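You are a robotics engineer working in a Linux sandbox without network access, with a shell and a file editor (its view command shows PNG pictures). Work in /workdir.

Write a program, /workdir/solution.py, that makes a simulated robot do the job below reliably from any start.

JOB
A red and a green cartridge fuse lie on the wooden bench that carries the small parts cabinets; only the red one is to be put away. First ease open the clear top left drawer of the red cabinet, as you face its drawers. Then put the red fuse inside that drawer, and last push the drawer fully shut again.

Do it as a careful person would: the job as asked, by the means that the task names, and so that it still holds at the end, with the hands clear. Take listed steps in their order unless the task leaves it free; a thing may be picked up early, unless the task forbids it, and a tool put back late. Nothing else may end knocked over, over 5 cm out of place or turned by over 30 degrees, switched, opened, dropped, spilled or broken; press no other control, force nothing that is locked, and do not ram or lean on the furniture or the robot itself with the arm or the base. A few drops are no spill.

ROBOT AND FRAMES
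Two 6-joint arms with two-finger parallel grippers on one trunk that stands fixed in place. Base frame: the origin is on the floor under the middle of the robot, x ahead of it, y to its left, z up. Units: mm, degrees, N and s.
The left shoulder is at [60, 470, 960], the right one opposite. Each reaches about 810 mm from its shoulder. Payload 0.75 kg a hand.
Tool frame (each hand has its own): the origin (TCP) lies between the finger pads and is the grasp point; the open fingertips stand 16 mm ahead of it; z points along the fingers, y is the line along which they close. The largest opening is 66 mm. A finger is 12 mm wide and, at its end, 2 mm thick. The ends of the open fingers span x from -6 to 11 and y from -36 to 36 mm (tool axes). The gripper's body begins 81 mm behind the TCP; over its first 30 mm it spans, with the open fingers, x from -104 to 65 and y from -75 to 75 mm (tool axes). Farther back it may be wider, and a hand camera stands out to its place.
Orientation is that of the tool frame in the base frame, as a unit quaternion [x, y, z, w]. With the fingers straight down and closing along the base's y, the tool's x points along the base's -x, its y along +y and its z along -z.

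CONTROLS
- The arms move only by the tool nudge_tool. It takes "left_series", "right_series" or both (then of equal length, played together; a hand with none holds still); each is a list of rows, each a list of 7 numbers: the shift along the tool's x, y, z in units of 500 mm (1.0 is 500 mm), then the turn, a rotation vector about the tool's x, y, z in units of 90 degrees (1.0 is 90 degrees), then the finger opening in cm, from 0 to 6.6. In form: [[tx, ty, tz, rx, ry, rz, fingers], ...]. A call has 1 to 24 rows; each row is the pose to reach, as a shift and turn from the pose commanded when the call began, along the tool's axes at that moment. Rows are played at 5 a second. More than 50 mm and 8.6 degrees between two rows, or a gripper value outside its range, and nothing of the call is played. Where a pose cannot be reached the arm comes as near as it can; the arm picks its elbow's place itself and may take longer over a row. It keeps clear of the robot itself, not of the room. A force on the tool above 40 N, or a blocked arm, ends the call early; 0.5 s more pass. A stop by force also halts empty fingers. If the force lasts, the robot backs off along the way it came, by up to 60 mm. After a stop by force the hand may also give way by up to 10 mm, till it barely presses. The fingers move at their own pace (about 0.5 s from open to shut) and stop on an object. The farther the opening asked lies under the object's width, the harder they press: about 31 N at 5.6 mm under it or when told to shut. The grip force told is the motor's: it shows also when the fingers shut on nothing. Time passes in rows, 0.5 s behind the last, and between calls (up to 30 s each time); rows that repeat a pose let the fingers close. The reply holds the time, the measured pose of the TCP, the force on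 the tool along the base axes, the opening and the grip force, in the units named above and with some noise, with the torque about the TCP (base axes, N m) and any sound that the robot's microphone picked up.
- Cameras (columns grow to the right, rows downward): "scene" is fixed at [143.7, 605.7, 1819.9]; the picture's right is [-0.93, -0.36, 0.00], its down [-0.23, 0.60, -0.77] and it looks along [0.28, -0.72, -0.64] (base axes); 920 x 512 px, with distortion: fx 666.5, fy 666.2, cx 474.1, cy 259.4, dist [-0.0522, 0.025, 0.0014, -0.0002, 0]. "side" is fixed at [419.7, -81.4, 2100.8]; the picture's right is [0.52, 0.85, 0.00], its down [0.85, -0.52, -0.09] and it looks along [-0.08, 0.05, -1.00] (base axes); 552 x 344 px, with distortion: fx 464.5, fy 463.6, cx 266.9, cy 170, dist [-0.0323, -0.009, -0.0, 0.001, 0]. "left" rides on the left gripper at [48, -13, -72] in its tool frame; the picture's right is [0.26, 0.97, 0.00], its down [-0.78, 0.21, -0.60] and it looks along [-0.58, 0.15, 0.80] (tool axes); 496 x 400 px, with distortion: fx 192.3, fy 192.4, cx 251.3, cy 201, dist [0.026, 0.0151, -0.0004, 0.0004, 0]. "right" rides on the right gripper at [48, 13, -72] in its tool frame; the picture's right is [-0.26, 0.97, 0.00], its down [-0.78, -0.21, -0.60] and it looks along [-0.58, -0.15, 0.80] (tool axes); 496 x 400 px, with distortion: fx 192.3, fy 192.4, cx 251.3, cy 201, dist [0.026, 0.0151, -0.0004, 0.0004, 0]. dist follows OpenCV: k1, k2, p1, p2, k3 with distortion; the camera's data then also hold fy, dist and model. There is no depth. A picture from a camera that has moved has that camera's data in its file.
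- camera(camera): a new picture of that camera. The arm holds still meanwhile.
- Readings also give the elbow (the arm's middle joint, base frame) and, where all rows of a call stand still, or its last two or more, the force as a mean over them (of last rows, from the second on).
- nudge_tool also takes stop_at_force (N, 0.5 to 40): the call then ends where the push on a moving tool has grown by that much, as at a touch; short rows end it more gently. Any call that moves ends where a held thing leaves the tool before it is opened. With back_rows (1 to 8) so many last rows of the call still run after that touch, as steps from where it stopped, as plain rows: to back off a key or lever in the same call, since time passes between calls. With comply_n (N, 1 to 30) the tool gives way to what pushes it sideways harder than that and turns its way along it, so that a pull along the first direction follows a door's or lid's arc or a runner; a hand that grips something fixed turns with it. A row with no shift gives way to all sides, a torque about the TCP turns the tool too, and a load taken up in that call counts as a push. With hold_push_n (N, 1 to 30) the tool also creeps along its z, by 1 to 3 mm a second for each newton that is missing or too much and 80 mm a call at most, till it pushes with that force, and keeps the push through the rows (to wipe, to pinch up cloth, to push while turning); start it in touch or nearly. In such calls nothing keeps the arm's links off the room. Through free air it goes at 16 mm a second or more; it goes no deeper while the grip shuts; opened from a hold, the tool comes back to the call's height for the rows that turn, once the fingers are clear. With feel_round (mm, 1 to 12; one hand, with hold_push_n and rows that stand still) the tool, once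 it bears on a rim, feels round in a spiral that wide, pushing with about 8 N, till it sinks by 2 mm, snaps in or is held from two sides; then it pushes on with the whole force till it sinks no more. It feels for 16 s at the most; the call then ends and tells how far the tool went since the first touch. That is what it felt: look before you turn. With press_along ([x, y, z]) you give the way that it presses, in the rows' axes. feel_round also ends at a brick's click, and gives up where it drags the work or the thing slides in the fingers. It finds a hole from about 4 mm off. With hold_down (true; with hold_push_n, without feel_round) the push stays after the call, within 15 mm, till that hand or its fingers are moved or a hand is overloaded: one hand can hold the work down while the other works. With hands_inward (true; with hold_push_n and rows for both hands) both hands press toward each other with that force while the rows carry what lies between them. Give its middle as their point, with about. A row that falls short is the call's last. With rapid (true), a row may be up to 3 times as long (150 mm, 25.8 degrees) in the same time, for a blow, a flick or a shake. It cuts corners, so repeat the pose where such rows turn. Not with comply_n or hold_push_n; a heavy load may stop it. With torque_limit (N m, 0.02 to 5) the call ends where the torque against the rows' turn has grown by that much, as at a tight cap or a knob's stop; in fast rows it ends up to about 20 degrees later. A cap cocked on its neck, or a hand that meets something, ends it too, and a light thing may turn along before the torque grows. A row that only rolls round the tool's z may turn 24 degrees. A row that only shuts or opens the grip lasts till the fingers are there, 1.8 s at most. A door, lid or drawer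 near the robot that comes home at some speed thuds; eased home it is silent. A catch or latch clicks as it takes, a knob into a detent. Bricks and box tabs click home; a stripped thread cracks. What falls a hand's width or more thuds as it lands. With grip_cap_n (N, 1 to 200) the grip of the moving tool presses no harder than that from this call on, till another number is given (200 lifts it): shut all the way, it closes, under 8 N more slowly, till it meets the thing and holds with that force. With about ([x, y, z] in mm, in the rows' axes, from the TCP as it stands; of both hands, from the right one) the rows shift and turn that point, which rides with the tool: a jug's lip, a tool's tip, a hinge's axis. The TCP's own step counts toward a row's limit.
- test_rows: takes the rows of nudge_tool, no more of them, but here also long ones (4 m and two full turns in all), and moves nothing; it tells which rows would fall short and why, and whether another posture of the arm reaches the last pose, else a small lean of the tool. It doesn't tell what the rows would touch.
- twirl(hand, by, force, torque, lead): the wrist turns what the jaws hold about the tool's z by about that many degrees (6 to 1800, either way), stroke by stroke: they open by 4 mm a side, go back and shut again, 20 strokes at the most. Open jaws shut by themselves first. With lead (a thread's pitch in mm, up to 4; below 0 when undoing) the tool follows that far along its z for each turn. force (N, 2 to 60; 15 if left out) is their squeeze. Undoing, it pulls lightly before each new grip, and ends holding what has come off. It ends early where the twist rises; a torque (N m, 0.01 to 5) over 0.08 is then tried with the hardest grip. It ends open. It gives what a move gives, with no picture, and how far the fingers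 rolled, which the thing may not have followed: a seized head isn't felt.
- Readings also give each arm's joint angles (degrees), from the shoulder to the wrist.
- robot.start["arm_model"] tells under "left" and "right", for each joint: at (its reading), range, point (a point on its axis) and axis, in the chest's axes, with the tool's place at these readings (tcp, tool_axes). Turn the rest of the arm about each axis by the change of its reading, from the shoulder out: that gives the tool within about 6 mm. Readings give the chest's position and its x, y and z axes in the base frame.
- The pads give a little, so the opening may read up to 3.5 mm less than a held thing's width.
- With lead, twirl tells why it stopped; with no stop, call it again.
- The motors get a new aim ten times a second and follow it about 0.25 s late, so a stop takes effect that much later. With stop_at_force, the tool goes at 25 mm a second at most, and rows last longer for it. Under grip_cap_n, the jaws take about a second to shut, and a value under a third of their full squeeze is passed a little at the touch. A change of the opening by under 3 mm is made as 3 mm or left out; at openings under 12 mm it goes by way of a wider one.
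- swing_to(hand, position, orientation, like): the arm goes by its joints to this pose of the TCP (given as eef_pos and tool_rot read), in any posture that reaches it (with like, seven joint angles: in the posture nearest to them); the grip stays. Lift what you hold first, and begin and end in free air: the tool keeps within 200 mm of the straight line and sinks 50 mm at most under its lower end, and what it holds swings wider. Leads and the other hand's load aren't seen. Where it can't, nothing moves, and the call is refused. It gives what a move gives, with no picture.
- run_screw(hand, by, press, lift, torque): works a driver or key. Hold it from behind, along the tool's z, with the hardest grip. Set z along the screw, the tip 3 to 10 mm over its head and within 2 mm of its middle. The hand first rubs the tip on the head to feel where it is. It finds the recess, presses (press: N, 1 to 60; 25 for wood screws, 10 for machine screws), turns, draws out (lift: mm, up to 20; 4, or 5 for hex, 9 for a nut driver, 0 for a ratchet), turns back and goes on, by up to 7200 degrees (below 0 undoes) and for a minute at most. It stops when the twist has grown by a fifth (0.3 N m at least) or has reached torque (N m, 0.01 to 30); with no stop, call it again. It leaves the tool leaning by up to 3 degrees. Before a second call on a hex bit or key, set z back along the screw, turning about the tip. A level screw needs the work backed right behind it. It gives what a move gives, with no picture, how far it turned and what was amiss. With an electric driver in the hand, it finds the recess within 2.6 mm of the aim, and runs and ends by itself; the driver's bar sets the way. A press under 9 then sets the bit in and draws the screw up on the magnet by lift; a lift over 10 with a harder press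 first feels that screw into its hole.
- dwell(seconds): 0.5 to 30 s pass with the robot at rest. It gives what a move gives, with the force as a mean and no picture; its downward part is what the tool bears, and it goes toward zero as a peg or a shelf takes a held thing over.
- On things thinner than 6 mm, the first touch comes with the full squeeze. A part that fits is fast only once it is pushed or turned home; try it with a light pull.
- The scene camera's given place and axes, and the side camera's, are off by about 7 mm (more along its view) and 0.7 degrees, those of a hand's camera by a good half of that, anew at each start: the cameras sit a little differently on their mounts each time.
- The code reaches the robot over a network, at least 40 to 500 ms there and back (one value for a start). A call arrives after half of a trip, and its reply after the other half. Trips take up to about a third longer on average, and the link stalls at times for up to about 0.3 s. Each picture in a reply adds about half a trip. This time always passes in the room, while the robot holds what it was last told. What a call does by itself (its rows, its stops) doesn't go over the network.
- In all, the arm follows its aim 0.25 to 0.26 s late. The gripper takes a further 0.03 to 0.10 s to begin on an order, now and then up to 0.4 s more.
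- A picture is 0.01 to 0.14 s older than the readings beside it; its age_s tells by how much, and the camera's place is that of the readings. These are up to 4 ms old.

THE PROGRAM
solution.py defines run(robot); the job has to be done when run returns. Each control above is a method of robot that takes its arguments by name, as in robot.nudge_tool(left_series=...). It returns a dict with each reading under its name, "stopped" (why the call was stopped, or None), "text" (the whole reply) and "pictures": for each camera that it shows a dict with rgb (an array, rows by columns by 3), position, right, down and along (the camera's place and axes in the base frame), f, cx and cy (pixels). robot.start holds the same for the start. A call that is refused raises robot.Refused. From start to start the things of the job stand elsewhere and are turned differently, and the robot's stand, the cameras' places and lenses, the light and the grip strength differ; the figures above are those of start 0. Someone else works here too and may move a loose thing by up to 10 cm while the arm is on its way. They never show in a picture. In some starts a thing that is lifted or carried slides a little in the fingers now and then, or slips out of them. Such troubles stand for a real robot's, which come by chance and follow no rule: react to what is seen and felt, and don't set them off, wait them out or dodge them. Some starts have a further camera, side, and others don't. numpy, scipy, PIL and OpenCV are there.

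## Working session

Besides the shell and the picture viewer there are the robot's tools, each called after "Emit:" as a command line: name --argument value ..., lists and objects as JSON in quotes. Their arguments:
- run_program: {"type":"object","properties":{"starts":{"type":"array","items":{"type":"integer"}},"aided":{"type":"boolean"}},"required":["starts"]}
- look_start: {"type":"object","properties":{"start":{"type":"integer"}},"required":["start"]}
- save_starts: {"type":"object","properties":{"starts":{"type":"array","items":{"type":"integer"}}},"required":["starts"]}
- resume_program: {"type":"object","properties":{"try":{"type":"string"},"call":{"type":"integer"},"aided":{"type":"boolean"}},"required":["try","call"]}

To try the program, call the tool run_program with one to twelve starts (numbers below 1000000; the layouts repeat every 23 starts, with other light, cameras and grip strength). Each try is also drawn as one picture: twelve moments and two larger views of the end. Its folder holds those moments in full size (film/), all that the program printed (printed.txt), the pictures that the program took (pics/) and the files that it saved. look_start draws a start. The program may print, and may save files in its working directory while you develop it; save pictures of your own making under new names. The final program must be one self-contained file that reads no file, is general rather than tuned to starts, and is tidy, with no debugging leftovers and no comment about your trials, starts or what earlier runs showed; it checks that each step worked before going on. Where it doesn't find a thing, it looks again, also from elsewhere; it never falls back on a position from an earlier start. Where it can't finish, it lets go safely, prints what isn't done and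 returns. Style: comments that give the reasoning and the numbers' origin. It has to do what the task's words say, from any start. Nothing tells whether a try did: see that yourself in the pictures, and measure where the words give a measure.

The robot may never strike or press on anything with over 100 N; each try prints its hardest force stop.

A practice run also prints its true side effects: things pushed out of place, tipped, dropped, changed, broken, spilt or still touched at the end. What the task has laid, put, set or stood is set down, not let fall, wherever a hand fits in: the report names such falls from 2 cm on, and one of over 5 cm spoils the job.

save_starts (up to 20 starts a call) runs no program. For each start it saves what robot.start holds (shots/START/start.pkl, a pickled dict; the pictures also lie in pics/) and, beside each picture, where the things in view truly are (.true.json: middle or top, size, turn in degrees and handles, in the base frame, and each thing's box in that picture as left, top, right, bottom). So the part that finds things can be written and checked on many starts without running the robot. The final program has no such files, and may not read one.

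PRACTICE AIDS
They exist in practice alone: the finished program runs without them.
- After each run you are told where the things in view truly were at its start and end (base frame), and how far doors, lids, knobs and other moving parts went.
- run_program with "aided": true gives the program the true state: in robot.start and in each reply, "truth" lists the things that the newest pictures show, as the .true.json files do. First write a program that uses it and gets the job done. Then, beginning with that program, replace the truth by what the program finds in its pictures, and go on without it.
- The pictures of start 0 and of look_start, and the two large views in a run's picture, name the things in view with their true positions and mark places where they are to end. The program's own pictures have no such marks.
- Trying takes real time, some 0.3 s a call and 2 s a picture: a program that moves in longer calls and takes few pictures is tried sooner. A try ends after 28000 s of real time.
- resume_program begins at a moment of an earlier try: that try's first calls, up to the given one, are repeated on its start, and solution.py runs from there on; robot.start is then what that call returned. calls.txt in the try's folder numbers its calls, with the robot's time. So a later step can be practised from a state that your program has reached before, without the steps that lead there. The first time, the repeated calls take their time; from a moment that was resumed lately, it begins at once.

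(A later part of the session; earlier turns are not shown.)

```bash
cd /workdir/dev && cat p3_arm.py p4_plan.py
```

```text
# ---------------------------------------------------------------- an arm

# With the elbow bent less than this, the arm's height is erratic: by 6 mm at 16 degrees.
STEADY_BEND = 26 * DEG


def pose_at(stance):
    """TCP and tool axes of stances (x, y, z, yaw, lean, roll).

    With the angles at zero the fingers point down and the hand's camera is ahead of
    them, along x. Lean lifts the fingers toward the heading, yaw; roll is about it.
    """
    stance = np.asarray(stance, float)
    yaw, lean, roll = np.moveaxis(stance[..., 3:], -1, 0)
    return stance[..., :3], turn(2, yaw) @ turn(0, roll) @ turn(1, -lean) @ np.diag([1, -1, -1])


def shifted(stance, by):
    by = np.asarray(by, float)
    return stance + np.concatenate([by, 0 * by], -1)


class Arm:
    """One arm: what it reads, where its hand truly is, and how it is moved."""

    # A joint that is to turn less than this is left alone: about 0.5 mm at the TCP.
    STILL = np.array([0.05, 0.05, 0.07, 0.15, 0.15, 0.3]) * DEG
    # The readings' errors: the task gives 2 to 6 degrees at the hand, but only some
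    # millimetres at its tips, so most of it must lie in the wrist.
    OFFSET_SIGMA = np.array([0.6, 0.6, 0.8, 2.8, 2.0, 2.8]) * DEG

    def __init__(self, robot, name, room):
        self.robot, self.name, self.room = robot, name, room
        self.link = Linkage(robot.start, name)
        self.side = np.sign(self.link.shoulder[1])
        self.note(robot.start)
        self.home = self.reading
        # Where the joints were last sent, the command that takes them there, and the
        # small shift of the TCP that makes up for what the model of their lag misses.
        self.aim = self.command = self.commanded_pose = None
        self.trim = np.zeros(3)
        self.opening, self.held = WIDE_OPEN, None
        # The state: true joint angles minus readings, and the shoulder's place.
        self.state, self.cov = np.r_[np.zeros(6), self.link.shoulder], None
        self.fitted_at, self.located = self.reading, False
        view = View(robot.start["pictures"][name])
        tcp, axes = self.link.forward(self.reading)[:2]
        self.given_lens = (view.place - self.link.shoulder - tcp) @ axes
        self.lens, self.lens_axes = self.given_lens, axes.T @ view.axes
        self.first_shot = view, self.width

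    def note(self, reply):
        tcp = np.array(reply[self.name + "_eef_pos"]) - self.link.shoulder
        axes = Rotation.from_quat(reply[self.name + "_tool_rot"]).as_matrix()
        self.reading = self.link.inverse(tcp, axes)[0]
        self.angles = list(reply[self.name + "_joint angles"])
        self.width = reply[self.name + "_gripper_width"]

    # ------------------------------------------------------------ where it is

    def set_bench(self, origin, yaw):
        """Work in the bench frame, which the fixed cameras give to 18 mm and 1.5 degrees."""
        x, y, z = (self.link.shoulder - origin) @ turn(2, yaw)
        self.state = np.r_[-yaw, np.zeros(5), x, y, z]
        swing = np.r_[-1, np.zeros(5), y, -x, 0] * 1.5 * DEG
        self.cov = np.diag(np.r_[self.OFFSET_SIGMA, 18, 18, 8]) ** 2 + np.outer(swing, swing)
        self.fitted_at = self.reading

    def pose(self, states=None):
        """The true TCP and tool axes in the bench frame."""
        states = self.state if states is None else states
        tcp, axes = self.link.forward(self.reading + states[..., :6])[:2]
        return tcp + states[..., 6:], axes

    def lens_pose(self, states):
        tcp, axes = self.pose(states)
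        return tcp + axes @ self.lens, axes @ self.lens_axes

    def picture(self):
        """A new picture; the reading is renewed from it, since the joints creep."""
        view = View(self.robot.camera(camera=self.name)["pictures"][self.name])
        axes = view.axes @ self.lens_axes.T
        tcp = view.place - axes @ self.given_lens - self.link.shoulder
        self.reading = self.link.inverse(tcp, axes)[0]
        return view

    def learn_mount(self, view):
        """Find the camera's true place from this picture and the start's."""
        shots = [self.first_shot, (view, self.width)]
        self.lens = fit_mount(shots, self.given_lens, self.lens_axes)

    def locate(self, view):
        """Correct the state on the grid of drawers and give the view its true pose."""
        # The errors change with posture: by up to their own size over a quarter turn.
        share = min(np.abs(self.reading - self.fitted_at).max() / (90 * DEG) + 0.05, 1)
        cov = self.cov + np.diag(np.r_[share * self.OFFSET_SIGMA, 0.5, 0.5, 0.5]) ** 2
        fit = fit_grid(view, self.lens_pose, self.state, cov)
        before = self.pose()  #DEBUG
        self.located = fit is not None
        if self.located:
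            self.state, self.cov, self.fitted_at = fit[0], fit[1], self.reading
        view.place, view.axes = self.lens_pose(self.state)
        debug_look(self, view, before, fit)  #DEBUG
        return view

    def look(self):
        return self.locate(self.picture())

    def fix(self):
        """Look till the true pose is known; from farther back more drawers are in view."""
        for _ in range(4):
            view = self.look()
            if self.located:
                return view
            tcp, axes = self.pose()
            self.move(self.link.inverse(tcp + [-20, 0, 10] - self.state[6:], axes)[0], 12)
        raise Trouble("the %s hand can't make out the drawers" % self.name)

    # ------------------------------------------------------------ what it can do

    def joints(self, stances):
        """True joint angles for stances, and their strain: 0 where all is in easy reach."""
        tcp, axes = pose_at(stances)
        q, spare = self.link.inverse(tcp - self.state[6:], axes)
        return q, lack(spare, 7) + self.cramp(q)

    def cramp(self, q):
        """By how many degrees a joint is nearer than 8 to its limit."""
        return lack(self.link.slack(q - self.state[:6]) / DEG, 8)

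    def shape(self, opening, spacing):
        balls = hand_balls(self.name, opening, spacing)
        return balls if self.held is None else np.r_[balls, self.held.balls()]

    def gaps(self, q, balls, hollow=False, landing=False):
        """The gaps (..., k) from the fingers and from the rest of the arm to each obstacle.

        When landing, the fingers and what they hold may touch the bench.
        """
        tcp, axes, elbow, wrist = self.link.forward(q)
        forearm = wrist[..., None, :] + np.linspace(0.1, 1, 6)[:, None] * (elbow - wrist)[..., None, :]
        points = np.concatenate([tcp[..., None, :] + balls[:, :3] @ flip(axes), forearm], -2)
        points = (points + self.state[6:]).astype(np.float32)
        radii = np.r_[balls[:, 3], np.full(6, 38)].astype(np.float32)
        front = np.r_[balls[:, 2] > -70, np.zeros(6, bool)]
        found = []
        for group, lands in ((front, landing), (~front, False)):
            part = points[..., group, :], radii[group]
            blocks = self.room.walls(hollow) + ([] if lands else [BENCH])
            found += [gap_to_box(*part, block) for block in blocks]
            found.append(gap_to_fuse(*part, self.room.green))
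        return np.stack(found, -1)

    # ------------------------------------------------------------ moving

    def lag(self, q):
        """Each joint's sag under gravity, and half the band in which friction holds it.

        Both grow with the load. The numbers are fitted to commands and readings in free
        air, and leave about 1 mm of error at the TCP where plain commands leave 30.
        """
        _, axes, elbow, wrist = self.link.forward(q)
        lever = (self.link.upper * np.cos(q[1]) + 0.4 * self.link.fore * np.cos(q[1] + q[2])) / 1000
        twist = np.cross(axes[:, 2], unit(wrist - elbow))[2]
        sag = np.array([0, 0.32 + 3.94 * lever, 0.41, 0.37 * twist, 0, 0])
        half = np.array([0.12, 0.53 + 2.45 * lever, 0.43, 0.15, 0.12, 0.14])
        return sag * DEG, half * DEG

    def sync(self):
        """Command the pose that the arm has: rows count from the commanded pose, which
        isn't told, and is unknown at the start and after a stop."""
        self.aim, self.trim = self.reading, np.zeros(3)
        self.command = self.aim - self.lag(self.aim)[0]
        self.commanded_pose = tcp, axes = self.link.forward(self.command)[:2]
        try:
            self.note(self.robot.swing_to(
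                hand=self.name, position=(tcp + self.link.shoulder).tolist(),
                orientation=Rotation.from_matrix(axes).as_quat().tolist(), like=self.angles))
        except self.robot.Refused:
            print("  SYNC REFUSED")  #DEBUG
            self.command = self.reading
            self.commanded_pose = self.link.forward(self.reading)[:2]

    def send(self, commands):
        """Play joint commands as rows of nudge_tool; False where a call was stopped."""
        for part in np.array_split(commands, 1 + (len(commands) - 1) // 24):
            start, start_axes = self.commanded_pose
            tcp, axes = self.link.forward(part)[:2]
            tcp += self.trim
            rows = np.c_[(tcp - start) @ start_axes / 500, rotvec(start_axes.T @ axes) / (90 * DEG),
                         np.full(len(part), self.opening / 10)]
            reply = self.robot.nudge_tool(**{self.name + "_series": rows.tolist()})
            self.note(reply)
            self.command, self.commanded_pose = part[-1], (tcp[-1], axes[-1])
            if self.width < 10:     # the fuse's body reads 15 mm or more
                if self.held is not None: print("  LOST at", self.pose()[0].round())  #DEBUG
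                self.held = None
            if reply["stopped"]:
                print("  STOPPED", reply["stopped"], self.pose()[0].round())  #DEBUG
                say("  STOPPED", reply["stopped"][:70], self.pose()[0])  #DEBUG
                self.sync()
                return False
        return True

    def rows_between(self, a, b, pace):
        """Joint rows from a to b, in steps of at most pace mm and pace / 6 degrees."""
        tcp, axes = self.link.forward(np.linspace(a, b, 9))[:2]
        shift = np.linalg.norm(np.diff(tcp, axis=0), axis=1).max()
        spin = np.linalg.norm(rotvec(flip(axes[:-1]) @ axes[1:]), axis=1).max() / DEG
        return list(np.linspace(a, b, 2 + int(8 * max(shift, 6 * spin) / pace))[1:])

    def move(self, path, pace=28.0, touch=False):
        """Go through true joint angles at pace mm a row; False where a force stopped that.

        Each joint's command leads by its lag, which turns over with its direction. It
        ends in the middle of the friction band, where the joint doesn't creep. What is
        missed in free air, that is without touch, goes into the trim.
        """
        if self.command is None:
            self.sync()
        path, loaded, rows = np.atleast_2d(path), self.held is not None, [self.command]
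        for goal in path - self.state[:6]:
            goal[2] = max(goal[2], 8 * DEG)     # never quite stretched
            way = np.sign(goal - self.aim) * (np.abs(goal - self.aim) > self.STILL)
            for row in self.rows_between(self.aim, goal, pace):
                sag, half = self.lag(row)
                rows.append(row - sag + way * half)
            self.aim = np.where(way == 0, self.aim, goal)
        stride = rows[-1] - rows[-2] if len(rows) > 2 else 0
        rows[-1:] = [rows[-1] - share * stride for share in (0.45, 0.15, 0, 0, 0)]     # eases in
        rows.append(self.aim - sag)
        commands = [row for a, b in zip(rows, rows[1:]) for row in self.rows_between(a, b, 40)]
        if self.send(np.array(commands)):
            missed = self.link.forward(self.aim)[0] - self.link.forward(self.reading)[0]
            debug_move(self, way, touch, missed)  #DEBUG
            if not touch and self.aim[2] > STEADY_BEND:
                self.trim = np.clip(self.trim + 0.35 * missed, -5, 5)
            return True
        if loaded and self.held is None:    # the fuse slipped out; the way is still good
            nearest = np.abs(path - self.state[:6] - self.reading).max(1).argmin()
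            return self.move(path[nearest:], pace, touch)
        return False

    def follow(self, stances, pace, touch=False):
        return self.move(self.joints(np.array(stances))[0], pace, touch)

    def grip(self, opening):
        """Open or shut the fingers with the arm at rest; returns the width reached."""
        self.opening = opening
        if opening > 0:
            self.held = None
        for _ in range(2):      # a stop by force also halts the fingers
            if self.send(np.tile(self.command, (3, 1))):
                break
        return self.width

    def miss(self, stance):
        """How far the hand is from a stance; a degree counts as 1 mm, as at the fingers' root."""
        (tcp, axes), (goal, goal_axes) = self.pose(), pose_at(stance)
        return max(np.linalg.norm(tcp - goal), np.linalg.norm(rotvec(axes.T @ goal_axes)) / DEG)

    def settle(self, stance, within, pace=12.0):
        """Go straight to a stance nearby, correcting till it is met."""
        for _ in range(4):
            if self.miss(stance) < within:
                break
            if not self.follow(stance, pace):
                return False
        return self.miss(stance) < within + 2.5

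    def feel(self, stance, direction, reach):
        """Step on from a stance until something holds the hand back; returns whether it did.

        Friction hides forces under 15 N from the readings. But the arm gives by 1 mm for
        2 to 4 N, so falling 3 mm behind, thrice its usual error, tells of a light touch.
        """
        behind = 3 * max(STEADY_BEND / self.aim[2], 1) ** 1.5
        for distance in np.arange(0, reach, 2.5):
            goal = shifted(stance, distance * np.array(direction))
            free = self.follow(goal, 6, touch=True)
            if not free or (goal[:3] - self.pose()[0]) @ direction > behind:
                return True
        return False

    def route(self, goal):
        """A path to true joint angles round all obstacles.

        The straight line in joint space is bent by three sine waves a joint. A fuse is
        carried over the bench, so that it can't fall to the floor if it slips.
        """
        start = self.reading + self.state[:6]
        balls = self.shape(max(self.opening, self.width), 32)
        spread = np.outer([1, 0.5, 0.25], [8, 10, 14, 12, 12, 20]).ravel() * DEG

        def paths(bends, count):
            t = np.linspace(0, 1, count + 1)[:, None]
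            waves = np.sin(np.pi * t * [1, 2, 3])
            return start + t * (goal - start) + waves @ bends.reshape(-1, 3, 6)

        def score(bends, _):
            q = paths(bends, 20)
            tcp = self.link.forward(q)[0]
            cost = crowding(self.gaps(q, balls), 35)
            cost += 30 * (self.cramp(q) ** 2 + lack(q[..., 2] / DEG, 15) ** 2)
            if self.held is not None:
                cost += 0.1 * lack(tcp[..., 0] + self.state[6], BENCH_FRONT + 50) ** 2
            # Costs count by the way gone, or it would pay to leap through an obstacle.
            gone = np.linalg.norm(np.gradient(tcp, axis=1), axis=-1) + 10
            return -(cost * gone).sum(1) / 600 - 0.02 * gone.sum(1) - 4 * ((bends / spread) ** 2).sum(1)

        for effort in (0, 1, 2, 4, 6):
            bends = np.zeros(18)
            if effort:
                rounds = [(100 * effort, scale) for scale in np.geomspace(1.0, 0.04, 11)]
                bends = search(score, bends, spread * effort ** 0.5, rounds, keep=6)[0]
            path = paths(bends, 120)[0]
            gaps = self.gaps(path, balls).min(-1)
            # The path keeps 15 mm off, except close to ends that lie nearer than that.
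            near_end = np.minimum(gaps[0] + np.arange(121), gaps[-1] + np.arange(121)[::-1]) - 5
            wanted = np.minimum(near_end, 15 if effort else 35)
            if (gaps > wanted).all() and self.cramp(path).max() < 7:
                debug_route(self, effort, gaps, bends, path)  #DEBUG
                return path[::6][1:] if effort else path[-1:]
        raise Trouble("the %s arm found no free way" % self.name)

    def travel(self, goal):
        """After a stop the hand first checks where it is, and then tries a new route."""
        for _ in range(3):
            if self.move(self.route(goal)):
                return
            self.look()
        raise Trouble("something blocks the %s arm" % self.name)

    def go(self, stance):
        self.travel(self.joints(stance)[0])

    def go_home(self):
        if np.abs(self.reading - self.home).max() > 5 * DEG:
            self.travel(self.home + self.state[:6])


def crowding(gaps, wanted):
    return (lack(gaps, wanted) ** 2).sum(-1)


# ---------------------------------------------------------------- planning

PICK_OPENING = 38.0     # 10 mm of play a side round the fuse's 18 mm body
DROP_OPENING = 25.0     # the drawer is only 83 mm wide, and the fingers' roots add 52
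PICK_LEAN = 40 * DEG    # the wrist can't reach the drawer with much less, and with much
                        # more the hand's rail meets the drawer's rim
HOVER = 42.0            # this far back from a grasp the tips clear any fuse by 15 mm
# A fuse in the tool frame, as the usual grasp holds it.
USUAL_HOLD = Fuse([3, 0, 7], [np.cos(PICK_LEAN), 0, np.sin(PICK_LEAN)])


def back_off(stance, distance):
    """Stances that far back along the way in: halfway between up and along the fingers."""
    return shifted(stance, distance * unit([0, 0, 1] - pose_at(stance)[1][..., 2]))


def grasp_at(middle, heading, lean, roll):
    """Stances with the fingers round a lying fuse's point and their tips on the bench."""
    angles = np.stack(np.broadcast_arrays(heading, lean, roll), -1)
    axes = pose_at(np.concatenate([0 * angles, angles], -1))[1]
    slope = np.abs(axes[..., 2, :])
    # The lowest corner of the tips is 5 mm to the side in x and 10.5 mm in y.
    bite = (FUSE_RADIUS - 5 * slope[..., 0] - 10.5 * slope[..., 1]) / np.maximum(slope[..., 2], 0.1)
    between = TIP - bite[..., None] * [0, 0, 1]
    return np.concatenate([middle - apply(axes, between), angles], -1)


def bench_cost(arm, stances, balls):
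    """The cost of coming down to stances at the bench, and whether they can be done."""
    q, strain = arm.joints(np.stack([back_off(stances, d) for d in (0, 28, 56)], -2))
    gaps = arm.gaps(q, balls, landing=True).min(-2)
    strain = strain.max(-1)
    cost = crowding(gaps, 20) + 50 * strain ** 2 + (lack(q[..., 0, 2], STEADY_BEND) / DEG) ** 2
    return cost, (gaps.min(-1) > 7) & (strain < 2)


def plan_grasp(arm, fuse, for_drawer):
    """The best grasp of a fuse on the bench as (stance, cost), or None.

    For the drawer the fuse must sit squarely in the leaning hand. Just to shift it on
    the bench, the hand may be rolled or askew and may hold it off its middle.
    """
    balls = hand_balls(arm.name, PICK_OPENING, 24)
    wanted = np.array([0, PICK_LEAN if for_drawer else 20 * DEG, 0, 0])
    allowed = np.array([4 * DEG, 12 * DEG, 12 * DEG, 8] if for_drawer else
                       [30 * DEG, 55 * DEG, 28 * DEG, 20])

    def judge(grasps):
        heading, lean, roll, shift = grasps.T
        stances = grasp_at(fuse.middle + shift[:, None] * fuse.axis, heading, lean, roll)
        askew = (heading - fuse.yaw + np.pi / 2) % np.pi - np.pi / 2
        off = np.abs(np.c_[askew, lean, roll, shift] - wanted) / allowed
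        cost, possible = bench_cost(arm, stances, balls)
        cost += (150 * off ** 2 + 1e5 * lack(-off, -0.9) ** 2).sum(1)
        cost += 15 * np.abs(arm.joints(stances)[0][:, 5] - arm.reading[5])     # spares turning
        return stances, cost, possible & (off.max(1) < 1)

    found = []
    for heading in (fuse.yaw, fuse.yaw + np.pi):
        best = search(lambda grasps, _: -judge(grasps)[1], wanted + [heading, 0, 0, 0], allowed / 2,
                      ((400, 1.0), (200, 0.4), (150, 0.15), (100, 0.05)), keep=8)[0]
        stances, cost, possible = judge(best[None])
        if possible[0]:
            found.append((stances[0], cost[0]))
    return min(found, key=lambda plan: plan[1], default=None)


def plan_lookout(arm, grasp):
    """A roomy stance near a grasp, with its spot and many drawers in the camera's view."""
    balls = arm.shape(PICK_OPENING, 32)
    points = np.r_[[grasp[:3]], BOTH_OUTLINES[0][::7]]
    steps = np.array([30, 30, 25, 8 * DEG, 8 * DEG, 8 * DEG])

    def score(stances, _):
        q, strain = arm.joints(stances)
        tcp, axes = pose_at(stances)
        local = (points - (tcp + axes @ arm.lens)[:, None]) @ (axes @ arm.lens_axes)
        depth = np.maximum(local[..., 2], 1)
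        right, down = local[..., 0] / depth, local[..., 1] / depth
        # The fingers leave the picture free from its top down to 17 degrees over its axis.
        free = (np.abs(right) < 1.2) & (down > -0.98) & (down < -0.3) & (depth < 380)
        cost = crowding(arm.gaps(q, balls), 45) + 50 * strain ** 2 + 10 * lack(free.sum(1), 20)
        cost += 400 * right[:, 0] ** 2 + 3000 * (down[:, 0] + 0.5) ** 2
        cost += 0.02 * (depth[:, 0] - 220) ** 2 + 6 * (((stances - grasp) / steps)[:, 3:] ** 2).sum(1)
        return -cost - 300 * np.abs(q[:, 5] - arm.joints(grasp)[0][5])

    return search(score, back_off(grasp, 130), steps,
                  ((400, 1.2), (300, 0.7), (200, 0.4), (200, 0.2)), keep=8)[0]


def resting(held, middle, angles, floor):
    """Stances that bring a held fuse's middle over (x, y) and it or the tips onto a floor.

    Also returns how far the fuse's middle has yet to sink when it is let go there.
    """
    axes = pose_at(np.c_[0 * angles, angles])[1]
    tips = np.array([[x, y, TIP[2], 0] for x in (-2, 8) for y in (-11, 11)])
    low = np.r_[held.balls(), tips]
    z = floor - (axes[:, 2] @ low[:, :3].T - low[:, 3]).min(1)
    offset = axes @ held.middle
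    return (np.c_[middle - offset[:, :2], z, angles], z + offset[:, 2] - floor - FUSE_RADIUS)


def plan_spot(arm, grasp, placer):
    """Where arm should lay its fuse down so that placer can grasp it for the drawer.

    The hand leans as it did in the grasp, so that the fuse is level. Failing any other
    spot, it goes back to where it was taken from.
    """
    balls = arm.shape(PICK_OPENING, 32)
    empty = hand_balls(placer.name, PICK_OPENING, 32)
    here = arm.pose()[0]

    def judge(spots):
        angles = np.c_[spots[:, 2], np.tile(grasp[4:], (len(spots), 1))]
        stances = resting(arm.held, spots[:, :2], angles, BENCH_Z)[0]
        cost, possible = bench_cost(arm, stances, balls)
        axis = pose_at(stances)[1] @ arm.held.axis
        yaw = np.arctan2(axis[:, 1], axis[:, 0])
        middle = np.c_[spots[:, :2], np.full(len(spots), BENCH_Z + FUSE_RADIUS)]
        # The fuse may come to lie a little turned, so the next grasp must allow for that.
        next_cost = np.min([sum(bench_cost(placer, grasp_at(middle, yaw + end + turned,
                                                            PICK_LEAN, 0.0), empty)[0]
                                for turned in (-15 * DEG, 15 * DEG)) for end in (0, np.pi)], 0)
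        cost += next_cost + 0.05 * (spots[:, 0] + 110) ** 2
        cost += 0.1 * np.linalg.norm(spots[:, :2] - here[:2], axis=1)
        cost += 20 * np.abs(arm.joints(stances)[0][:, 5] - arm.reading[5])
        return stances, cost, possible

    seeds = lattice((-110, -110, 1), (-250, 350, 21), (0, 345 * DEG, 24))
    best = search(lambda spots, _: -judge(spots)[1], seeds, [10, 15, 8 * DEG],
                  ((0, 1.0), (150, 1.0), (100, 0.3)), keep=8)[0]
    stances, _, possible = judge(best[None])
    return stances[0] if possible[0] else grasp


def plan_drawer(arm, held):
    """Stances from the fuse's place in the drawer up into the open, and their cost.

    Returns None where the arm can't set the fuse down there. The arm is nearly at full
    stretch and the fingers nearly fill the drawer, so lean, yaw and roll are traded
    against the gaps, level by level.
    """
    balls = np.r_[hand_balls(arm.name, DROP_OPENING, 5), held.balls()]
    steps = np.array([8, 2, 4, 3 * DEG, 4 * DEG, 2 * DEG])

    def cost_of(stances, wanted):
        q, strain = arm.joints(stances)
        gaps = arm.gaps(q, balls, hollow=True)
        cost = crowding(gaps, wanted) + 10 * crowding(gaps, 1) + 4 * strain ** 2
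        return cost + 0.3 * (lack(q[..., 2], STEADY_BEND) / DEG) ** 2, gaps.min(-1), strain

    def lowest(guesses):
        stances, fall = resting(held, guesses[:, :2], guesses[:, 3:], DRAWER_FLOOR)
        height = np.abs(guesses[:, 2]) + 1
        stances[:, 2] += height
        cost, gap, strain = cost_of(stances, 7)
        fall += height
        return stances, cost + 0.25 * fall ** 2 + 12 * lack(-fall, -14) ** 2, gap, strain, fall

    guess = [-arm.room.travel / 2, 0, 2, 0, PICK_LEAN, 0]
    rounds = [(300, scale) for scale in np.geomspace(1.5, 0.05, 7)]
    best = search(lambda guesses, _: -lowest(guesses)[1], guess, steps, rounds, keep=8)[0]
    stance, cost, gap, strain, fall = (part[0] for part in lowest(best[None]))
    debug_plan(arm, stance, cost, gap, strain, fall)  #DEBUG
    if gap < -2.5 or strain > 5 or fall > 30:
        return None
    way = [stance]
    while arm.gaps(arm.joints(way[-1])[0], balls).min() < 14 and len(way) < 10:
        above = shifted(way[-1], [0, 0, 13])

        def score(stances, _):
            return -cost_of(stances, 6 + 2 * len(way))[0] - 4 * (((stances - above) / steps) ** 2).sum(1)

        way.append(search(score, above, steps * [1, 1, 0, 1, 1, 1],
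                          ((150, 0.7), (120, 0.3), (100, 0.1)), keep=6)[0])
    return np.array(way), cost
```

```bash
cd /workdir/dev && cat p5_job.py; cat mock.py; cat sum.py
```

```text
# ---------------------------------------------------------------- the job

TAB_OPENING = 30.0      # the tips clear the tab by 13 mm and stay within the drawer's front
TAB_PLAY = 2.5          # between the fingertips and the drawer's front, when pinching
LOOK_OPENING = 20.0     # nearly shut fingers hide the least of the picture
PULL = DRAWER_TRAVEL - 4        # the fuse needs all the room, but the stop is not to be hit


def survey_stance(x, y, z):
    """The hand leans forward so that its camera sees the bench and the drawers above it."""
    return np.array([x, y, z, np.pi, -20 * DEG, 0])


class Job:
    def __init__(self, robot):
        self.robot, self.room = robot, Room()
        self.arms = [Arm(robot, name, self.room) for name in ("right", "left")]
        self.fixed = [name for name in ("side", "scene") if name in robot.start["pictures"]]
        self.awake = []         # the arms that have found their true pose
        self.placer = None      # the arm that works at the drawer
        self.fuse = None        # the red fuse on the bench, as last seen
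        self.grasp = None       # the stance in which it was last picked up
        self.laid = False       # whether it was let go inside the drawer
        self.left_to_do = ["open the drawer", "put the red fuse into it", "shut it"]

    def do(self):
        self.find_bench()
        self.choose_placer()
        for task in (self.open_drawer, self.stow_fuse, self.shut_drawer):
            say("==", task.__name__)  #DEBUG
            task()
            self.left_to_do.pop(0)

    def clear_away(self):
        """Lay down what a hand still holds, and bring the arms back to where they began."""
        for arm in self.awake:
            try:
                if arm.held is not None:
                    self.put_on_bench(arm)
                arm.go_home()
            except (Trouble, self.robot.Refused) as why:
                print("The %s arm is not parked: %s." % (arm.name, why))

    # ------------------------------------------------------------ finding things

    def find_bench(self):
        """Find the red cabinet, roughly in all pictures and then on its grid of drawers."""
        views = [View(self.robot.start["pictures"][name]) for name in self.fixed]
        for aside in (200, 380):
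            for arm in self.arms:
                # This pose reaches less far ahead than the hand does at the start.
                arm.opening = LOOK_OPENING
                arm.follow(survey_stance(280, arm.side * aside, 1230), 28)
                view = arm.picture()
                arm.learn_mount(view)
                found = find_cabinet(views + [view])
                say("cabinet", found, "lens", arm.lens - arm.given_lens)  #DEBUG
                if found is not None:
                    arm.set_bench(*found)
                    arm.locate(view)
                    if arm.located:
                        self.awake.append(arm)
                        self.other(arm).set_bench(*self.bench())
                        self.note_fuses(view)
                        return
                    arm.set_bench(np.zeros(3), 0)       # back to the base frame
                arm.move(arm.home)
        raise Trouble("the red cabinet was not found")

    def bench(self):
        """The bench frame's origin and yaw in the base frame, by the arm that knows best."""
        arm = min(self.awake, key=lambda arm: arm.cov[0, 0])
        yaw = -arm.state[0]
        say("origin", arm.link.shoulder - turn(2, yaw) @ arm.state[6:], round(yaw / DEG, 1))  #DEBUG
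        return arm.link.shoulder - turn(2, yaw) @ arm.state[6:], yaw

    def other(self, arm):
        return self.arms[arm is self.arms[0]]

    def use(self, arm):
        """Clear the other arm away; an arm's first task is to find its own true pose."""
        self.other(arm).go_home()
        if arm not in self.awake:
            arm.set_bench(*self.bench())
            self.awake.append(arm)
            arm.opening = LOOK_OPENING
            arm.go(survey_stance(-260, arm.state[7] - arm.side * 270, 105))
            arm.learn_mount(arm.picture())
            self.note_green(arm.fix())

    def note_green(self, view):
        self.room.green = find_on_bench(view, "green") or self.room.green

    def note_fuses(self, view):
        self.note_green(view)
        self.fuse = find_on_bench(view, "red")
        say("  fuse", self.fuse and (self.fuse.middle, round(self.fuse.yaw / DEG)), LAST[-1:], "green", self.room.green and self.room.green.middle)  #DEBUG

    def seek_fuse(self):
        """Find the red fuse on the bench, from the fixed cameras or else from the hands."""
        origin, yaw = self.bench()
        for name in self.fixed:
            view = View(self.robot.camera(camera=name)["pictures"][name])
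            view.place = (view.place - origin) @ turn(2, yaw)
            view.axes = turn(2, -yaw) @ view.axes
            self.note_fuses(view)
            if self.fuse:
                return True
        for arm in (self.placer, self.other(self.placer)):
            self.use(arm)
            for inward in (450, 300, 150, 0):
                y = arm.state[7] - arm.side * inward
                if BENCH_RIGHT < y < BENCH_LEFT:
                    arm.opening = LOOK_OPENING
                    arm.go(survey_stance(-270, y, -20))
                    self.note_fuses(arm.look())
                    if self.fuse:
                        return True
        return False

    def choose_placer(self):
        """The arm that fits into the open drawer best also opens and shuts it."""
        self.room.travel = PULL
        plans = [plan_drawer(arm, USUAL_HOLD) for arm in self.arms]
        self.room.travel = 0.0
        if not any(plans):
            raise Trouble("neither arm reaches into the drawer")
        self.placer = self.arms[np.argmin([plan[1] if plan else np.inf for plan in plans])]

    # ------------------------------------------------------------ the drawer

    def tab_line(self, *outs):
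        """Level stances whose fingertips stand so far before the shut drawer's front.

        One finger is over the tab and one under it. The camera is on the left, where it
        sees most of the red cabinet, unless that cramps the wrist.
        """
        def line(roll, outs):
            return np.array([[DRAWER_FRONT - TIP[2] - out, 0, 0, 0, 90 * DEG, roll] for out in outs])

        roll = min((-90 * DEG, 90 * DEG),
                   key=lambda roll: self.placer.joints(line(roll, (0, 90, 180)))[1].sum())
        return line(roll, outs)

    def tips_out(self):
        return DRAWER_FRONT - TIP[2] - self.placer.pose()[0][0]

    def slide_to(self, out, pace):
        """Move along the drawer's runners; returns how far out the tips have got."""
        now = self.tips_out()
        outs = np.linspace(now, out, 2 + int(abs(out - now) / 20))[1:]
        self.placer.follow(self.tab_line(*outs), pace, touch=True)
        return self.tips_out()

    def come_to_tab(self):
        """Bring the open fingers squarely in front of the tab."""
        arm = self.placer
        self.use(arm)
        far, near = self.tab_line(self.room.travel + 60, self.room.travel + 28)
        arm.opening = TAB_OPENING
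        for _ in range(3):
            arm.go(far)
            arm.fix()
            if arm.settle(near, 2.5):
                arm.look()
                if arm.settle(near, 2.0):
                    return
        raise Trouble("the hand can't be brought to the drawer's tab")

    def open_drawer(self):
        """Pinch the tab and pull, at 35 mm a second and over the last 12 mm at 15."""
        arm = self.placer
        for _ in range(4):
            self.come_to_tab()
            self.slide_to(TAB_PLAY, 7)
            # The tab reads 2.6 mm between the fingers, and nothing reads 0.
            start, travel, pinched = self.tips_out(), 0.0, 1.2 < arm.grip(0) < 6
            if pinched:
                self.slide_to(start + PULL - 12, 7)
                travel = self.slide_to(start + PULL, 3) - start
                pinched = arm.width > 1.2
            say("  travel", start, travel, arm.width)  #DEBUG
            self.room.travel = np.clip(travel, 0, DRAWER_TRAVEL)
            arm.grip(TAB_OPENING)
            self.slide_to(travel + 45, 12)
            if pinched and travel > PULL - 6:
                return
            if travel > 0:
                self.shut_drawer()      # the tab got away; only a shut drawer's place is sure
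        raise Trouble("the drawer could not be pulled open")

    def shut_drawer(self):
        """Push the front with both fingertips, at last in small steps, till it stalls."""
        arm = self.placer
        for _ in range(3):
            self.come_to_tab()
            self.slide_to(min(20, self.tips_out()), 7)
            arm.look()
            stalled = arm.feel(self.tab_line(2)[0], [1, 0, 0], 22)
            arm.look()
            gap = self.tips_out()
            say("  gap", gap, stalled)  #DEBUG
            self.room.travel = max(gap, 0)
            self.slide_to(self.room.travel + 50, 10)
            if stalled and gap < 4:     # the camera tells the hand's place to about 1.5 mm
                return
        raise Trouble("the drawer stops %.0f mm short of shut" % self.room.travel)

    # ------------------------------------------------------------ the fuse

    def stow_fuse(self):
        """Bring the fuse into the drawer, by way of a better spot on the bench if need be."""
        self.fuse = None
        for _ in range(12):
            if self.fuse is None and not self.seek_fuse():
                if self.laid:
                    print("The fuse was let go in the drawer, but could not be seen there.")
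                    return
                raise Trouble("the red fuse was not found")
            arm, grasp, for_drawer = self.choose_grasp()
            say("= pick", arm.name, for_drawer, grasp[:3], grasp[3:] / DEG)  #DEBUG
            self.use(arm)
            if not self.pick(arm, grasp, for_drawer):
                continue
            if for_drawer and self.put_in_drawer(arm):
                return
            if arm.held is not None:
                self.put_on_bench(arm)
        raise Trouble("the red fuse could not be brought into the drawer")

    def choose_grasp(self):
        """The arm and grasp for the fuse as it lies, and whether that suits the drawer."""
        plan = plan_grasp(self.placer, self.fuse, True)
        if plan:
            return self.placer, plan[0], True
        options = [(plan_grasp(arm, self.fuse, False), arm) for arm in self.arms]
        options = [(plan[1], arm, plan[0]) for plan, arm in options if plan]
        if not options:
            raise Trouble("the red fuse lies where no hand can take it")
        _, arm, grasp = min(options, key=lambda option: option[0])
        return arm, grasp, False

    def pick(self, arm, grasp, for_drawer):
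        """Take the fuse off the bench; False where it has to be sought or planned for anew."""
        arm.opening = PICK_OPENING
        arm.go(plan_lookout(arm, grasp))
        # Someone may move the fuse, so it is looked at until the hand is right over it.
        for _ in range(5):
            self.note_fuses(arm.look())
            plan = self.fuse and plan_grasp(arm, self.fuse, for_drawer)
            if not plan:
                return False
            grasp = plan[0]
            say("  grasp", grasp[:3], grasp[3:] / DEG, round(plan[1]))  #DEBUG
            if arm.miss(back_off(grasp, HOVER)) < 12:
                break
            arm.go(back_off(grasp, HOVER))
        else:
            return False
        self.fuse, self.grasp, self.laid = None, grasp, False
        self.land(arm, grasp)
        # The body reads 16 mm between the fingers, and the caps 19.
        if 12 < arm.grip(0) < 26:
            heading = np.array([np.cos(grasp[3]), np.sin(grasp[3]), 0])
            arm.held = Fuse(USUAL_HOLD.middle, heading @ arm.pose()[1])
        else:
            arm.grip(PICK_OPENING)
        say("  gripped", arm.width, arm.pose()[0] - grasp[:3])  #DEBUG
        return self.rise(arm, grasp)

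    def land(self, arm, stance):
        """Come down from the hover until the fingertips, or the fuse, touch the bench."""
        arm.follow(back_off(stance, 26), 8)
        arm.follow([back_off(stance, 12), back_off(stance, 3)], 6, touch=True)
        arm.feel(stance, [0, 0, -1], 18)

    def rise(self, arm, stance):
        """Leave the bench and look for the fuse; returns whether it is in the hand."""
        arm.follow([back_off(stance, 20), back_off(stance, 56)], 12)
        view = arm.look()
        if not self.check_hold(arm, view):
            self.note_fuses(view)
        return arm.held is not None

    def check_hold(self, arm, view):
        """Whether the fuse is still in the hand; notes how it sits there now."""
        if arm.held is not None:
            seen = find_held(view, arm.held, arm.lens, arm.lens_axes)
            say("  hold", arm.width, seen and (seen.middle, seen.axis * 57), LAST[-1:])  #DEBUG
            arm.held = seen or arm.held
        return arm.held is not None

    def put_on_bench(self, arm):
        """Lay the held fuse down where the placer can grasp it for the drawer."""
        stance = plan_spot(arm, self.grasp, self.placer)
        say("= relay to", stance[:3], stance[3:] / DEG)  #DEBUG
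        arm.go(plan_lookout(arm, stance))
        view = arm.look()
        self.note_green(view)
        if self.check_hold(arm, view):
            # The look may have shown the green fuse, or that the red one has slid.
            stance = plan_spot(arm, self.grasp, self.placer)
            arm.go(back_off(stance, HOVER))
        if arm.held is not None:
            self.land(arm, stance)
            arm.grip(PICK_OPENING)
            self.rise(arm, stance)

    def put_in_drawer(self, arm):
        """Lay the held fuse into the drawer; returns whether it is seen lying there."""
        plan = plan_drawer(arm, arm.held)
        if plan is None:
            return False
        arm.go(plan[0][-1])
        for _ in range(3):
            if arm.held is None or not self.check_hold(arm, arm.fix()):
                break
            plan = plan_drawer(arm, arm.held)
            if plan is None:
                return False
            self.lower(arm, plan[0])
        return arm.held is None and self.look_into_drawer(arm, plan[0][-1])

    def lower(self, arm, way):
        """Go down a way into the drawer, let go if its end is reached, and come up again."""
        arm.settle(way[-1], 2.5)
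        # With the fuse at the rim there is still room to correct; below it there is none.
        arm.follow(way[-2:1:-1], 8, touch=True)
        planned = arm.held
        if self.check_hold(arm, arm.look()) and np.linalg.norm(arm.held.middle - planned.middle) < 6:
            arm.follow(way[2::-1], 5, touch=True)
            say("  down", arm.pose()[0] - way[0][:3])  #DEBUG
            if arm.held is not None and arm.miss(way[0]) < 10:
                arm.grip(DROP_OPENING)
                self.laid = True
        arm.follow(way[way[:, 2] > min(arm.pose()[0][2], way[-2, 2])], 7, touch=True)

    def look_into_drawer(self, arm, above):
        """Whether the fuse lies in the drawer; the fingers hide a part from each place."""
        arm.opening = DROP_OPENING
        for shift in ((0, 0, 0), (-35, 0, 10), (-20, 30, 25), (-20, -30, 25)):
            if any(shift):
                arm.go(shifted(above, shift))
            lying = find_lying(arm.look(), "red", (-self.room.travel, 0), (-35, 35), DRAWER_FLOOR)
            say("  in drawer", lying and (lying.middle, round(lying.yaw / DEG)), LAST[-1:])  #DEBUG
            if lying:
                return True
        return False


def run(robot):
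    VERBOSE[0] = "file"  #DEBUG
    job = Job(robot)
    try:
        job.do()
    except (Trouble, robot.Refused) as why:
        print("Stopped: %s. Not done: %s." % (why, ", ".join(job.left_to_do)))
    job.clear_away()
    pickle.dump(LOG, open("log.pkl", "wb"))  #DEBUG
"""kinematic mock: python mock.py first last [mode]"""
exec(open('common.py').read())
VERBOSE[0]=0
W={}
class FR:
    class Refused(Exception): pass
    def __init__(s,st): s.start=st
    def camera(s,camera): return {'pictures':{camera:s.start['pictures'][camera]}}
def m_sync(s): s.aim=s.command=s.reading
def m_move(s,path,pace=28,touch=False):
    if s.command is None: s.sync()
    path=np.atleast_2d(path); last=s.reading+s.state[:6]; dense=[]
    for g in path: dense+=s.rows_between(last,g,6); last=g
    dense=np.array(dense)
    who=[f.name for f in __import__('traceback').extract_stack()][-6:]
    if s.cov is not None and s.state[8]<0 and 'slide_to' not in who and 'feel' not in who:
        b=hand_balls(s.name,max(s.opening,s.width),8)
        if s.held is not None: b=np.r_[b,s.held.balls()]
        g=s.gaps(dense,b,hollow='lower' in who,landing=pace<20).min()
        k='lower' if 'lower' in who else 'travel' if 'travel' in who else 'local'
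        W['gap'][k]=min(W['gap'].get(k,99),round(float(g)))
        o=W['job'].other(s)
        A=np.array(s.link.forward(dense)[::2]+s.link.forward(dense)[3:]).reshape(-1,3)+s.link.shoulder
        B=np.array(o.link.forward(o.reading)[::2]+o.link.forward(o.reading)[3:])+o.link.shoulder
        W['gap']['arms']=min(W['gap'].get('arms',999),round(np.linalg.norm(A[:,None]-B,axis=-1).min()))
        if s.held is not None: W['gap']['x']=min(W['gap'].get('x',0),round(s.link.forward(dense)[0][:,0].min()+s.state[6]))
    W['rows']+=len(dense)*6/pace
    s.reading=s.aim=path[-1]-s.state[:6]
    if s.opening>0: s.width=s.opening
    return True
def m_feel(s,stance,direction,reach): s.follow(stance,6,True); return True
def m_grip(s,o):
    s.opening=o; t,a=s.pose()
    if o==0:
        s.width=2.6 if t[2]>-100 else 16.6
        if t[2]<-100:
            ax=W['red'].axis@a; ax[1]=0
            mid=(W['red'].middle-t)@a; mid[1]=0
            W['in']=Fuse(mid,ax); W['red']=None; W['seq']+=s.name[0]+'(%d)'%(s.reading[2]/DEG)
    else:
        if W.get('in'):
            mid=t+a@W['in'].middle; ax=a@W['in'].axis; W['in']=None
            if t[2]<-100: W['red']=Fuse.on_bench(*(mid[:2]+np.random.normal(0,3,2)),np.arctan2(ax[1],ax[0])+np.random.normal(0,.1)); W['seq']+='>'
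            else: W['seq']+=' D%d(%d)'%(mid[2]-DRAWER_FLOOR-10,s.reading[2]/DEG)
        s.width=o; s.held=None
    return s.width
def m_locate(s,v): s.located=True
Arm.sync,Arm.move,Arm.feel,Arm.grip,Arm.locate=m_sync,m_move,m_feel,m_grip,m_locate
Arm.picture=lambda s:None; Arm.learn_mount=lambda s,v:None
find_on_bench=lambda v,c:W[c]; find_held=lambda *a:W['in']; find_lying=lambda *a:Fuse([0,0,0],[1,0,0]); find_cabinet=lambda v:(W['O'],0.0)
_route=Arm.route
EFF=[]
def debug_route(arm,effort,*a): EFF.append(effort)
def trial(s,red=None,green=None):
    st=load(s); O,f=truth(s)
    v=View(st['pictures']['side']); v.place=v.place-O
    W.clear(); W.update(O=O,gap={},rows=0,seq=''); EFF.clear()
    W['green']=green or find_lying0(v,'green',(-210,-10),(-395,557),BENCH_Z)
    W['red']=red(Fuse.on_bench(*(np.array(f['centre'])-O)[:2],f['yaw']*DEG),W['green']) if red else Fuse.on_bench(*(np.array(f['centre'])-O)[:2],f['yaw']*DEG)
    d='%d O%s red%s %d green%s'%(s,O[:2].round().astype(int),W['red'].middle[:2].round().astype(int),W['red'].yaw/DEG,W['green'].middle[:2].round().astype(int))
    W['job']=job=Job(FR(st)); t0=time.time(); err=''
    try: job.do()
    except Trouble as e: err='FAIL '+str(e)
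    job.clear_away()
    return d+' %s %s %s eff %d rows %d %.0fs %s'%(job.placer.name[0],W['seq'],' '.join('%s=%s'%i for i in W['gap'].items()),max(EFF),W['rows'],time.time()-t0,err)
ns={}; exec(open('p1_base.py').read()+open('p0_debug.py').read()+open('p2_vision.py').read(),ns); find_lying0=ns['find_lying']
def moved(rng):
    def f(red,green):
        while True:
            r=100*np.sqrt(rng.uniform(.1,1)); a=rng.uniform(0,7)
            n=Fuse.on_bench(*(red.middle[:2]+r*np.array([np.cos(a),np.sin(a)])),red.yaw+rng.normal(0,.3))
            b=n.balls()
            if b[:,0].min()>BENCH_FRONT+5 and b[:,0].max()<-30 and gap_to_fuse(b[:,:3],b[:,3],green)>15: return n
    return f
if __name__=='__main__':
    a,b=int(sys.argv[1]),int(sys.argv[2])
    for i in range(a,b):
        print(i,trial(i%23,moved(np.random.default_rng(i)) if i>=23 else None),flush=True)
exec(open('common.py').read())
import os,re
np.set_printoptions(precision=1)
for d in sorted(glob.glob('/workdir/runs/%03d_*'%int(sys.argv[1]))):
    L=pickle.load(open(d+'/log.pkl','rb')) if os.path.exists(d+'/log.pkl') else []
    M=np.array([e['missed'] for e in L if e['kind']=='move' and not e['touch']])
    t=open(d+'/debug.txt').read()
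    print('#',os.path.basename(d),'err rms',np.sqrt((M**2).mean(0)) if len(M) else None,'max',abs(M).max(0) if len(M) else None,'grid',[e['n'] for e in L if e['kind']=='look'])
    keep=[l.strip() for l in t.splitlines() if re.match(r'\s*(= pick|= relay|travel|gap|down|gripped|in drawer|hold \S+ None|fuse None|STOPPED)',l)]
    print('   ',' | '.join(re.sub(r'\s+',' ',re.sub(r'(\.\d)\d+',r'\1',k.replace('array','').split(' green')[0]))[:70] for k in keep))
```

```bash
cd /workdir/dev && (nohup python mock.py 23 253 > /workdir/mock1.txt 2>&1 &) ; sleep 1; echo started
```

```text
started
```

Emit:
run_program --starts '[2,9]'

```text
start 2: the program ran to its end; ended at 198 s after 78 calls; force stops 0; side effects: none; picture: runs/012_start2/film.png
truly, at the start (base frame, mm): top left connector cabinet drawer middle [613.0, -55.0, 1108.0], slid to 0.0 (shut 0.0, open 125.0); cartridge fuse middle [448.0, -62.0, 870.0], turned -166.0 degrees; top left terminal cabinet drawer middle [613.0, 395.0, 1108.0], slid to 0.0 (shut 0.0, open 125.0); wire nut middle [601.0, -363.0, 1103.0], turned 2.0 degrees; wire nut middle [603.0, -328.0, 1103.0], turned 3.0 degrees; top right connector cabinet drawer middle [613.0, -346.0, 1108.0], slid to 0.0 (shut 0.0, open 125.0); second left terminal cabinet drawer middle [613.0, 395.0, 1035.0], slid to 0.0 (shut 0.0, open 125.0); wire nut middle [597.0, -363.0, 1030.0], turned -4.0 degrees; wire nut middle [595.0, 316.0, 1030.0], turned 5.0 degrees; top second terminal cabinet drawer middle [613.0, 298.0, 1108.0], slid to 0.0 (shut 0.0, open 125.0); second right connector cabinet drawer middle [613.0, -346.0, 1035.0], slid to 0.0 (shut 0.0, open 125.0); wire nut middle [610.0, -329.0, 1030.0], turned -5.0 degrees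; second second terminal cabinet drawer middle [613.0, 298.0, 1035.0], slid to 0.0 (shut 0.0, open 125.0); third left terminal cabinet drawer middle [613.0, 395.0, 962.0], slid to 0.0 (shut 0.0, open 125.0); top third connector cabinet drawer middle [613.0, -249.0, 1108.0], slid to 0.0 (shut 0.0, open 125.0); third right connector cabinet drawer middle [613.0, -346.0, 962.0], slid to 0.0 (shut 0.0, open 125.0)
truly, at the end (base frame, mm): top left connector cabinet drawer middle [613.0, -55.0, 1108.0], slid to -0.0 (shut 0.0, open 125.0); cartridge fuse middle [610.0, -45.0, 1101.0], turned -179.0 degrees; top left terminal cabinet drawer middle [613.0, 395.0, 1108.0], slid to 0.0 (shut 0.0, open 125.0); second left terminal cabinet drawer middle [613.0, 395.0, 1035.0], slid to 0.0 (shut 0.0, open 125.0); top right connector cabinet drawer middle [613.0, -346.0, 1108.0], slid to 0.0 (shut 0.0, open 125.0); wire nut middle [595.0, 316.0, 1030.0], turned 5.0 degrees; top second terminal cabinet drawer middle [613.0, 298.0, 1108.0], slid to 0.0 (shut 0.0, open 125.0); second right connector cabinet drawer middle [613.0, -346.0, 1035.0], slid to 0.0 (shut 0.0, open 125.0); second second terminal cabinet drawer middle [613.0, 298.0, 1035.0], slid to 0.0 (shut 0.0, open 125.0); third left terminal cabinet drawer middle [613.0, 395.0, 962.0], slid to 0.0 (shut 0.0, open 125.0); top third connector cabinet drawer middle [613.0, -249.0, 1108.0], slid to 0.0 (shut 0.0, open 125.0); third right connector cabinet drawer middle [613.0, -346.0, 962.0], slid to 0.0 (shut 0.0, open 125.0); third second terminal cabinet drawer middle [613.0, 298.0, 962.0], slid to 0.0 (shut 0.0, open 125.0); second third connector cabinet drawer middle [613.0, -249.0, 1035.0], slid to 0.0 (shut 0.0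, open 125.0); top third terminal cabinet drawer middle [613.0, 201.0, 1108.0], slid to 0.0 (shut 0.0, open 125.0); bottom left terminal cabinet drawer middle [613.0, 395.0, 889.0], slid to 0.0 (shut 0.0, open 125.0)
truly, parts that move: top left connector cabinet drawer slides from 0 (shut) to 125 (open) mm: 0 at the start, 0 to 121.2 on the way, -0 at the end; top left terminal cabinet drawer slides from 0 (shut) to 125 (open) mm: 0 at the start, 0 to 0 on the way, 0 at the end; top right connector cabinet drawer slides from 0 (shut) to 125 (open) mm: 0 at the start, 0 to 0 on the way, 0 at the end; second left terminal cabinet drawer slides from 0 (shut) to 125 (open) mm: 0 at the start, 0 to 0 on the way, 0 at the end; top second terminal cabinet drawer slides from 0 (shut) to 125 (open) mm: 0 at the start, 0 to 0 on the way, 0 at the end; second right connector cabinet drawer slides from 0 (shut) to 125 (open) mm: 0 at the start, 0 to 0 on the way, 0 at the end; second second terminal cabinet drawer slides from 0 (shut) to 125 (open) mm: 0 at the start, 0 to 0 on the way, 0 at the end; third left terminal cabinet drawer slides from 0 (shut) to 125 (open) mm: 0 at the start, 0 to 0 on the way, 0 at the end
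  LOST at [-141. -109. -207.]
  STOPPED stopped in row 5 (right hand): the held thing left the tool; the commanded pose is now the measured one [-141. -109. -207.]

start 9: the program ran to its end; ended at 215 s after 96 calls; force stops 1, the hardest at 40 N; side effects: none; picture: runs/012_start9/film.png
truly, at the start (base frame, mm): top left connector cabinet drawer middle [613.0, -5.0, 1108.0], slid to 0.0 (shut 0.0, open 125.0); cartridge fuse middle [415.0, -6.0, 870.0], turned -22.0 degrees; top left terminal cabinet drawer middle [613.0, 445.0, 1108.0], slid to 0.0 (shut 0.0, open 125.0); second left terminal cabinet drawer middle [613.0, 445.0, 1035.0], slid to 0.0 (shut 0.0, open 125.0); top second terminal cabinet drawer middle [613.0, 348.0, 1108.0], slid to 0.0 (shut 0.0, open 125.0); wire nut middle [595.0, 366.0, 1030.0], turned 5.0 degrees; wire nut middle [601.0, -313.0, 1103.0], turned 2.0 degrees; second second terminal cabinet drawer middle [613.0, 348.0, 1035.0], slid to 0.0 (shut 0.0, open 125.0); wire nut middle [597.0, -313.0, 1030.0], turned -4.0 degrees; top right connector cabinet drawer middle [613.0, -296.0, 1108.0], slid to 0.0 (shut 0.0, open 125.0); wire nut middle [612.0, 331.0, 1030.0], turned -2.0 degrees; third left terminal cabinet drawer middle [613.0, 445.0, 962.0], slid to 0.0 (shut 0.0, open 125.0); second right connector cabinet drawer middle [613.0, -296.0, 1035.0], slid to 0.0 (shut 0.0, open 125.0); top third terminal cabinet drawer middle [613.0, 251.0, 1108.0], slid to 0.0 (shut 0.0, open 125.0); wire nut middle [601.0, 331.0, 957.0], turned 1.0 degrees; third second terminal cabinet drawer middle [613.0, 348.0, 962.0], slid to 0.0 (shut 0.0, open 125.0)
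truly, at the end (base frame, mm): top left connector cabinet drawer middle [613.0, -5.0, 1108.0], slid to -0.0 (shut 0.0, open 125.0); cartridge fuse middle [638.0, -6.0, 1101.0], turned -7.0 degrees; top left terminal cabinet drawer middle [613.0, 445.0, 1108.0], slid to 0.0 (shut 0.0, open 125.0); second left terminal cabinet drawer middle [613.0, 445.0, 1035.0], slid to 0.0 (shut 0.0, open 125.0); top second terminal cabinet drawer middle [613.0, 348.0, 1108.0], slid to 0.0 (shut 0.0, open 125.0); second second terminal cabinet drawer middle [613.0, 348.0, 1035.0], slid to 0.0 (shut 0.0, open 125.0); top right connector cabinet drawer middle [613.0, -296.0, 1108.0], slid to 0.0 (shut 0.0, open 125.0); third left terminal cabinet drawer middle [613.0, 445.0, 962.0], slid to 0.0 (shut 0.0, open 125.0); second right connector cabinet drawer middle [613.0, -296.0, 1035.0], slid to 0.0 (shut 0.0, open 125.0); top third terminal cabinet drawer middle [613.0, 251.0, 1108.0], slid to 0.0 (shut 0.0, open 125.0); third second terminal cabinet drawer middle [613.0, 348.0, 962.0], slid to 0.0 (shut 0.0, open 125.0); second third terminal cabinet drawer middle [613.0, 251.0, 1035.0], slid to 0.0 (shut 0.0, open 125.0); third right connector cabinet drawer middle [613.0, -296.0, 962.0], slid to 0.0 (shut 0.0, open 125.0); bottom left terminal cabinet drawer middle [613.0, 445.0, 889.0], slid to 0.0 (shut 0.0, open 125.0); top third connector cabinet drawer middle [613.0, -199.0, 1108.0], slid to 0.0 (shut 0.0, open 125.0); third third terminal cabinet drawer middle [613.0, 251.0, 962.0], slid to 0.0 (shut 0.0, open 125.0)
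truly, parts that move: top left connector cabinet drawer slides from 0 (shut) to 125 (open) mm: 0 at the start, 0 to 124.8 on the way, -0 at the end; top left terminal cabinet drawer slides from 0 (shut) to 125 (open) mm: 0 at the start, 0 to 0 on the way, 0 at the end; second left terminal cabinet drawer slides from 0 (shut) to 125 (open) mm: 0 at the start, 0 to 0 on the way, 0 at the end; top second terminal cabinet drawer slides from 0 (shut) to 125 (open) mm: 0 at the start, 0 to 0 on the way, 0 at the end; second second terminal cabinet drawer slides from 0 (shut) to 125 (open) mm: 0 at the start, 0 to 0 on the way, 0 at the end; top right connector cabinet drawer slides from 0 (shut) to 125 (open) mm: 0 at the start, 0 to 0 on the way, 0 at the end; third left terminal cabinet drawer slides from 0 (shut) to 125 (open) mm: 0 at the start, 0 to 0 on the way, 0 at the end; second right connector cabinet drawer slides from 0 (shut) to 125 (open) mm: 0 at the start, 0 to 0 on the way, 0 at the end
  STOPPED stopped in row 1 (left hand): the force on the tool passed its limit at 40 N (the readings are from after the stop); the commanded pose is now the measured one [-61. -12.  -3.]
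```

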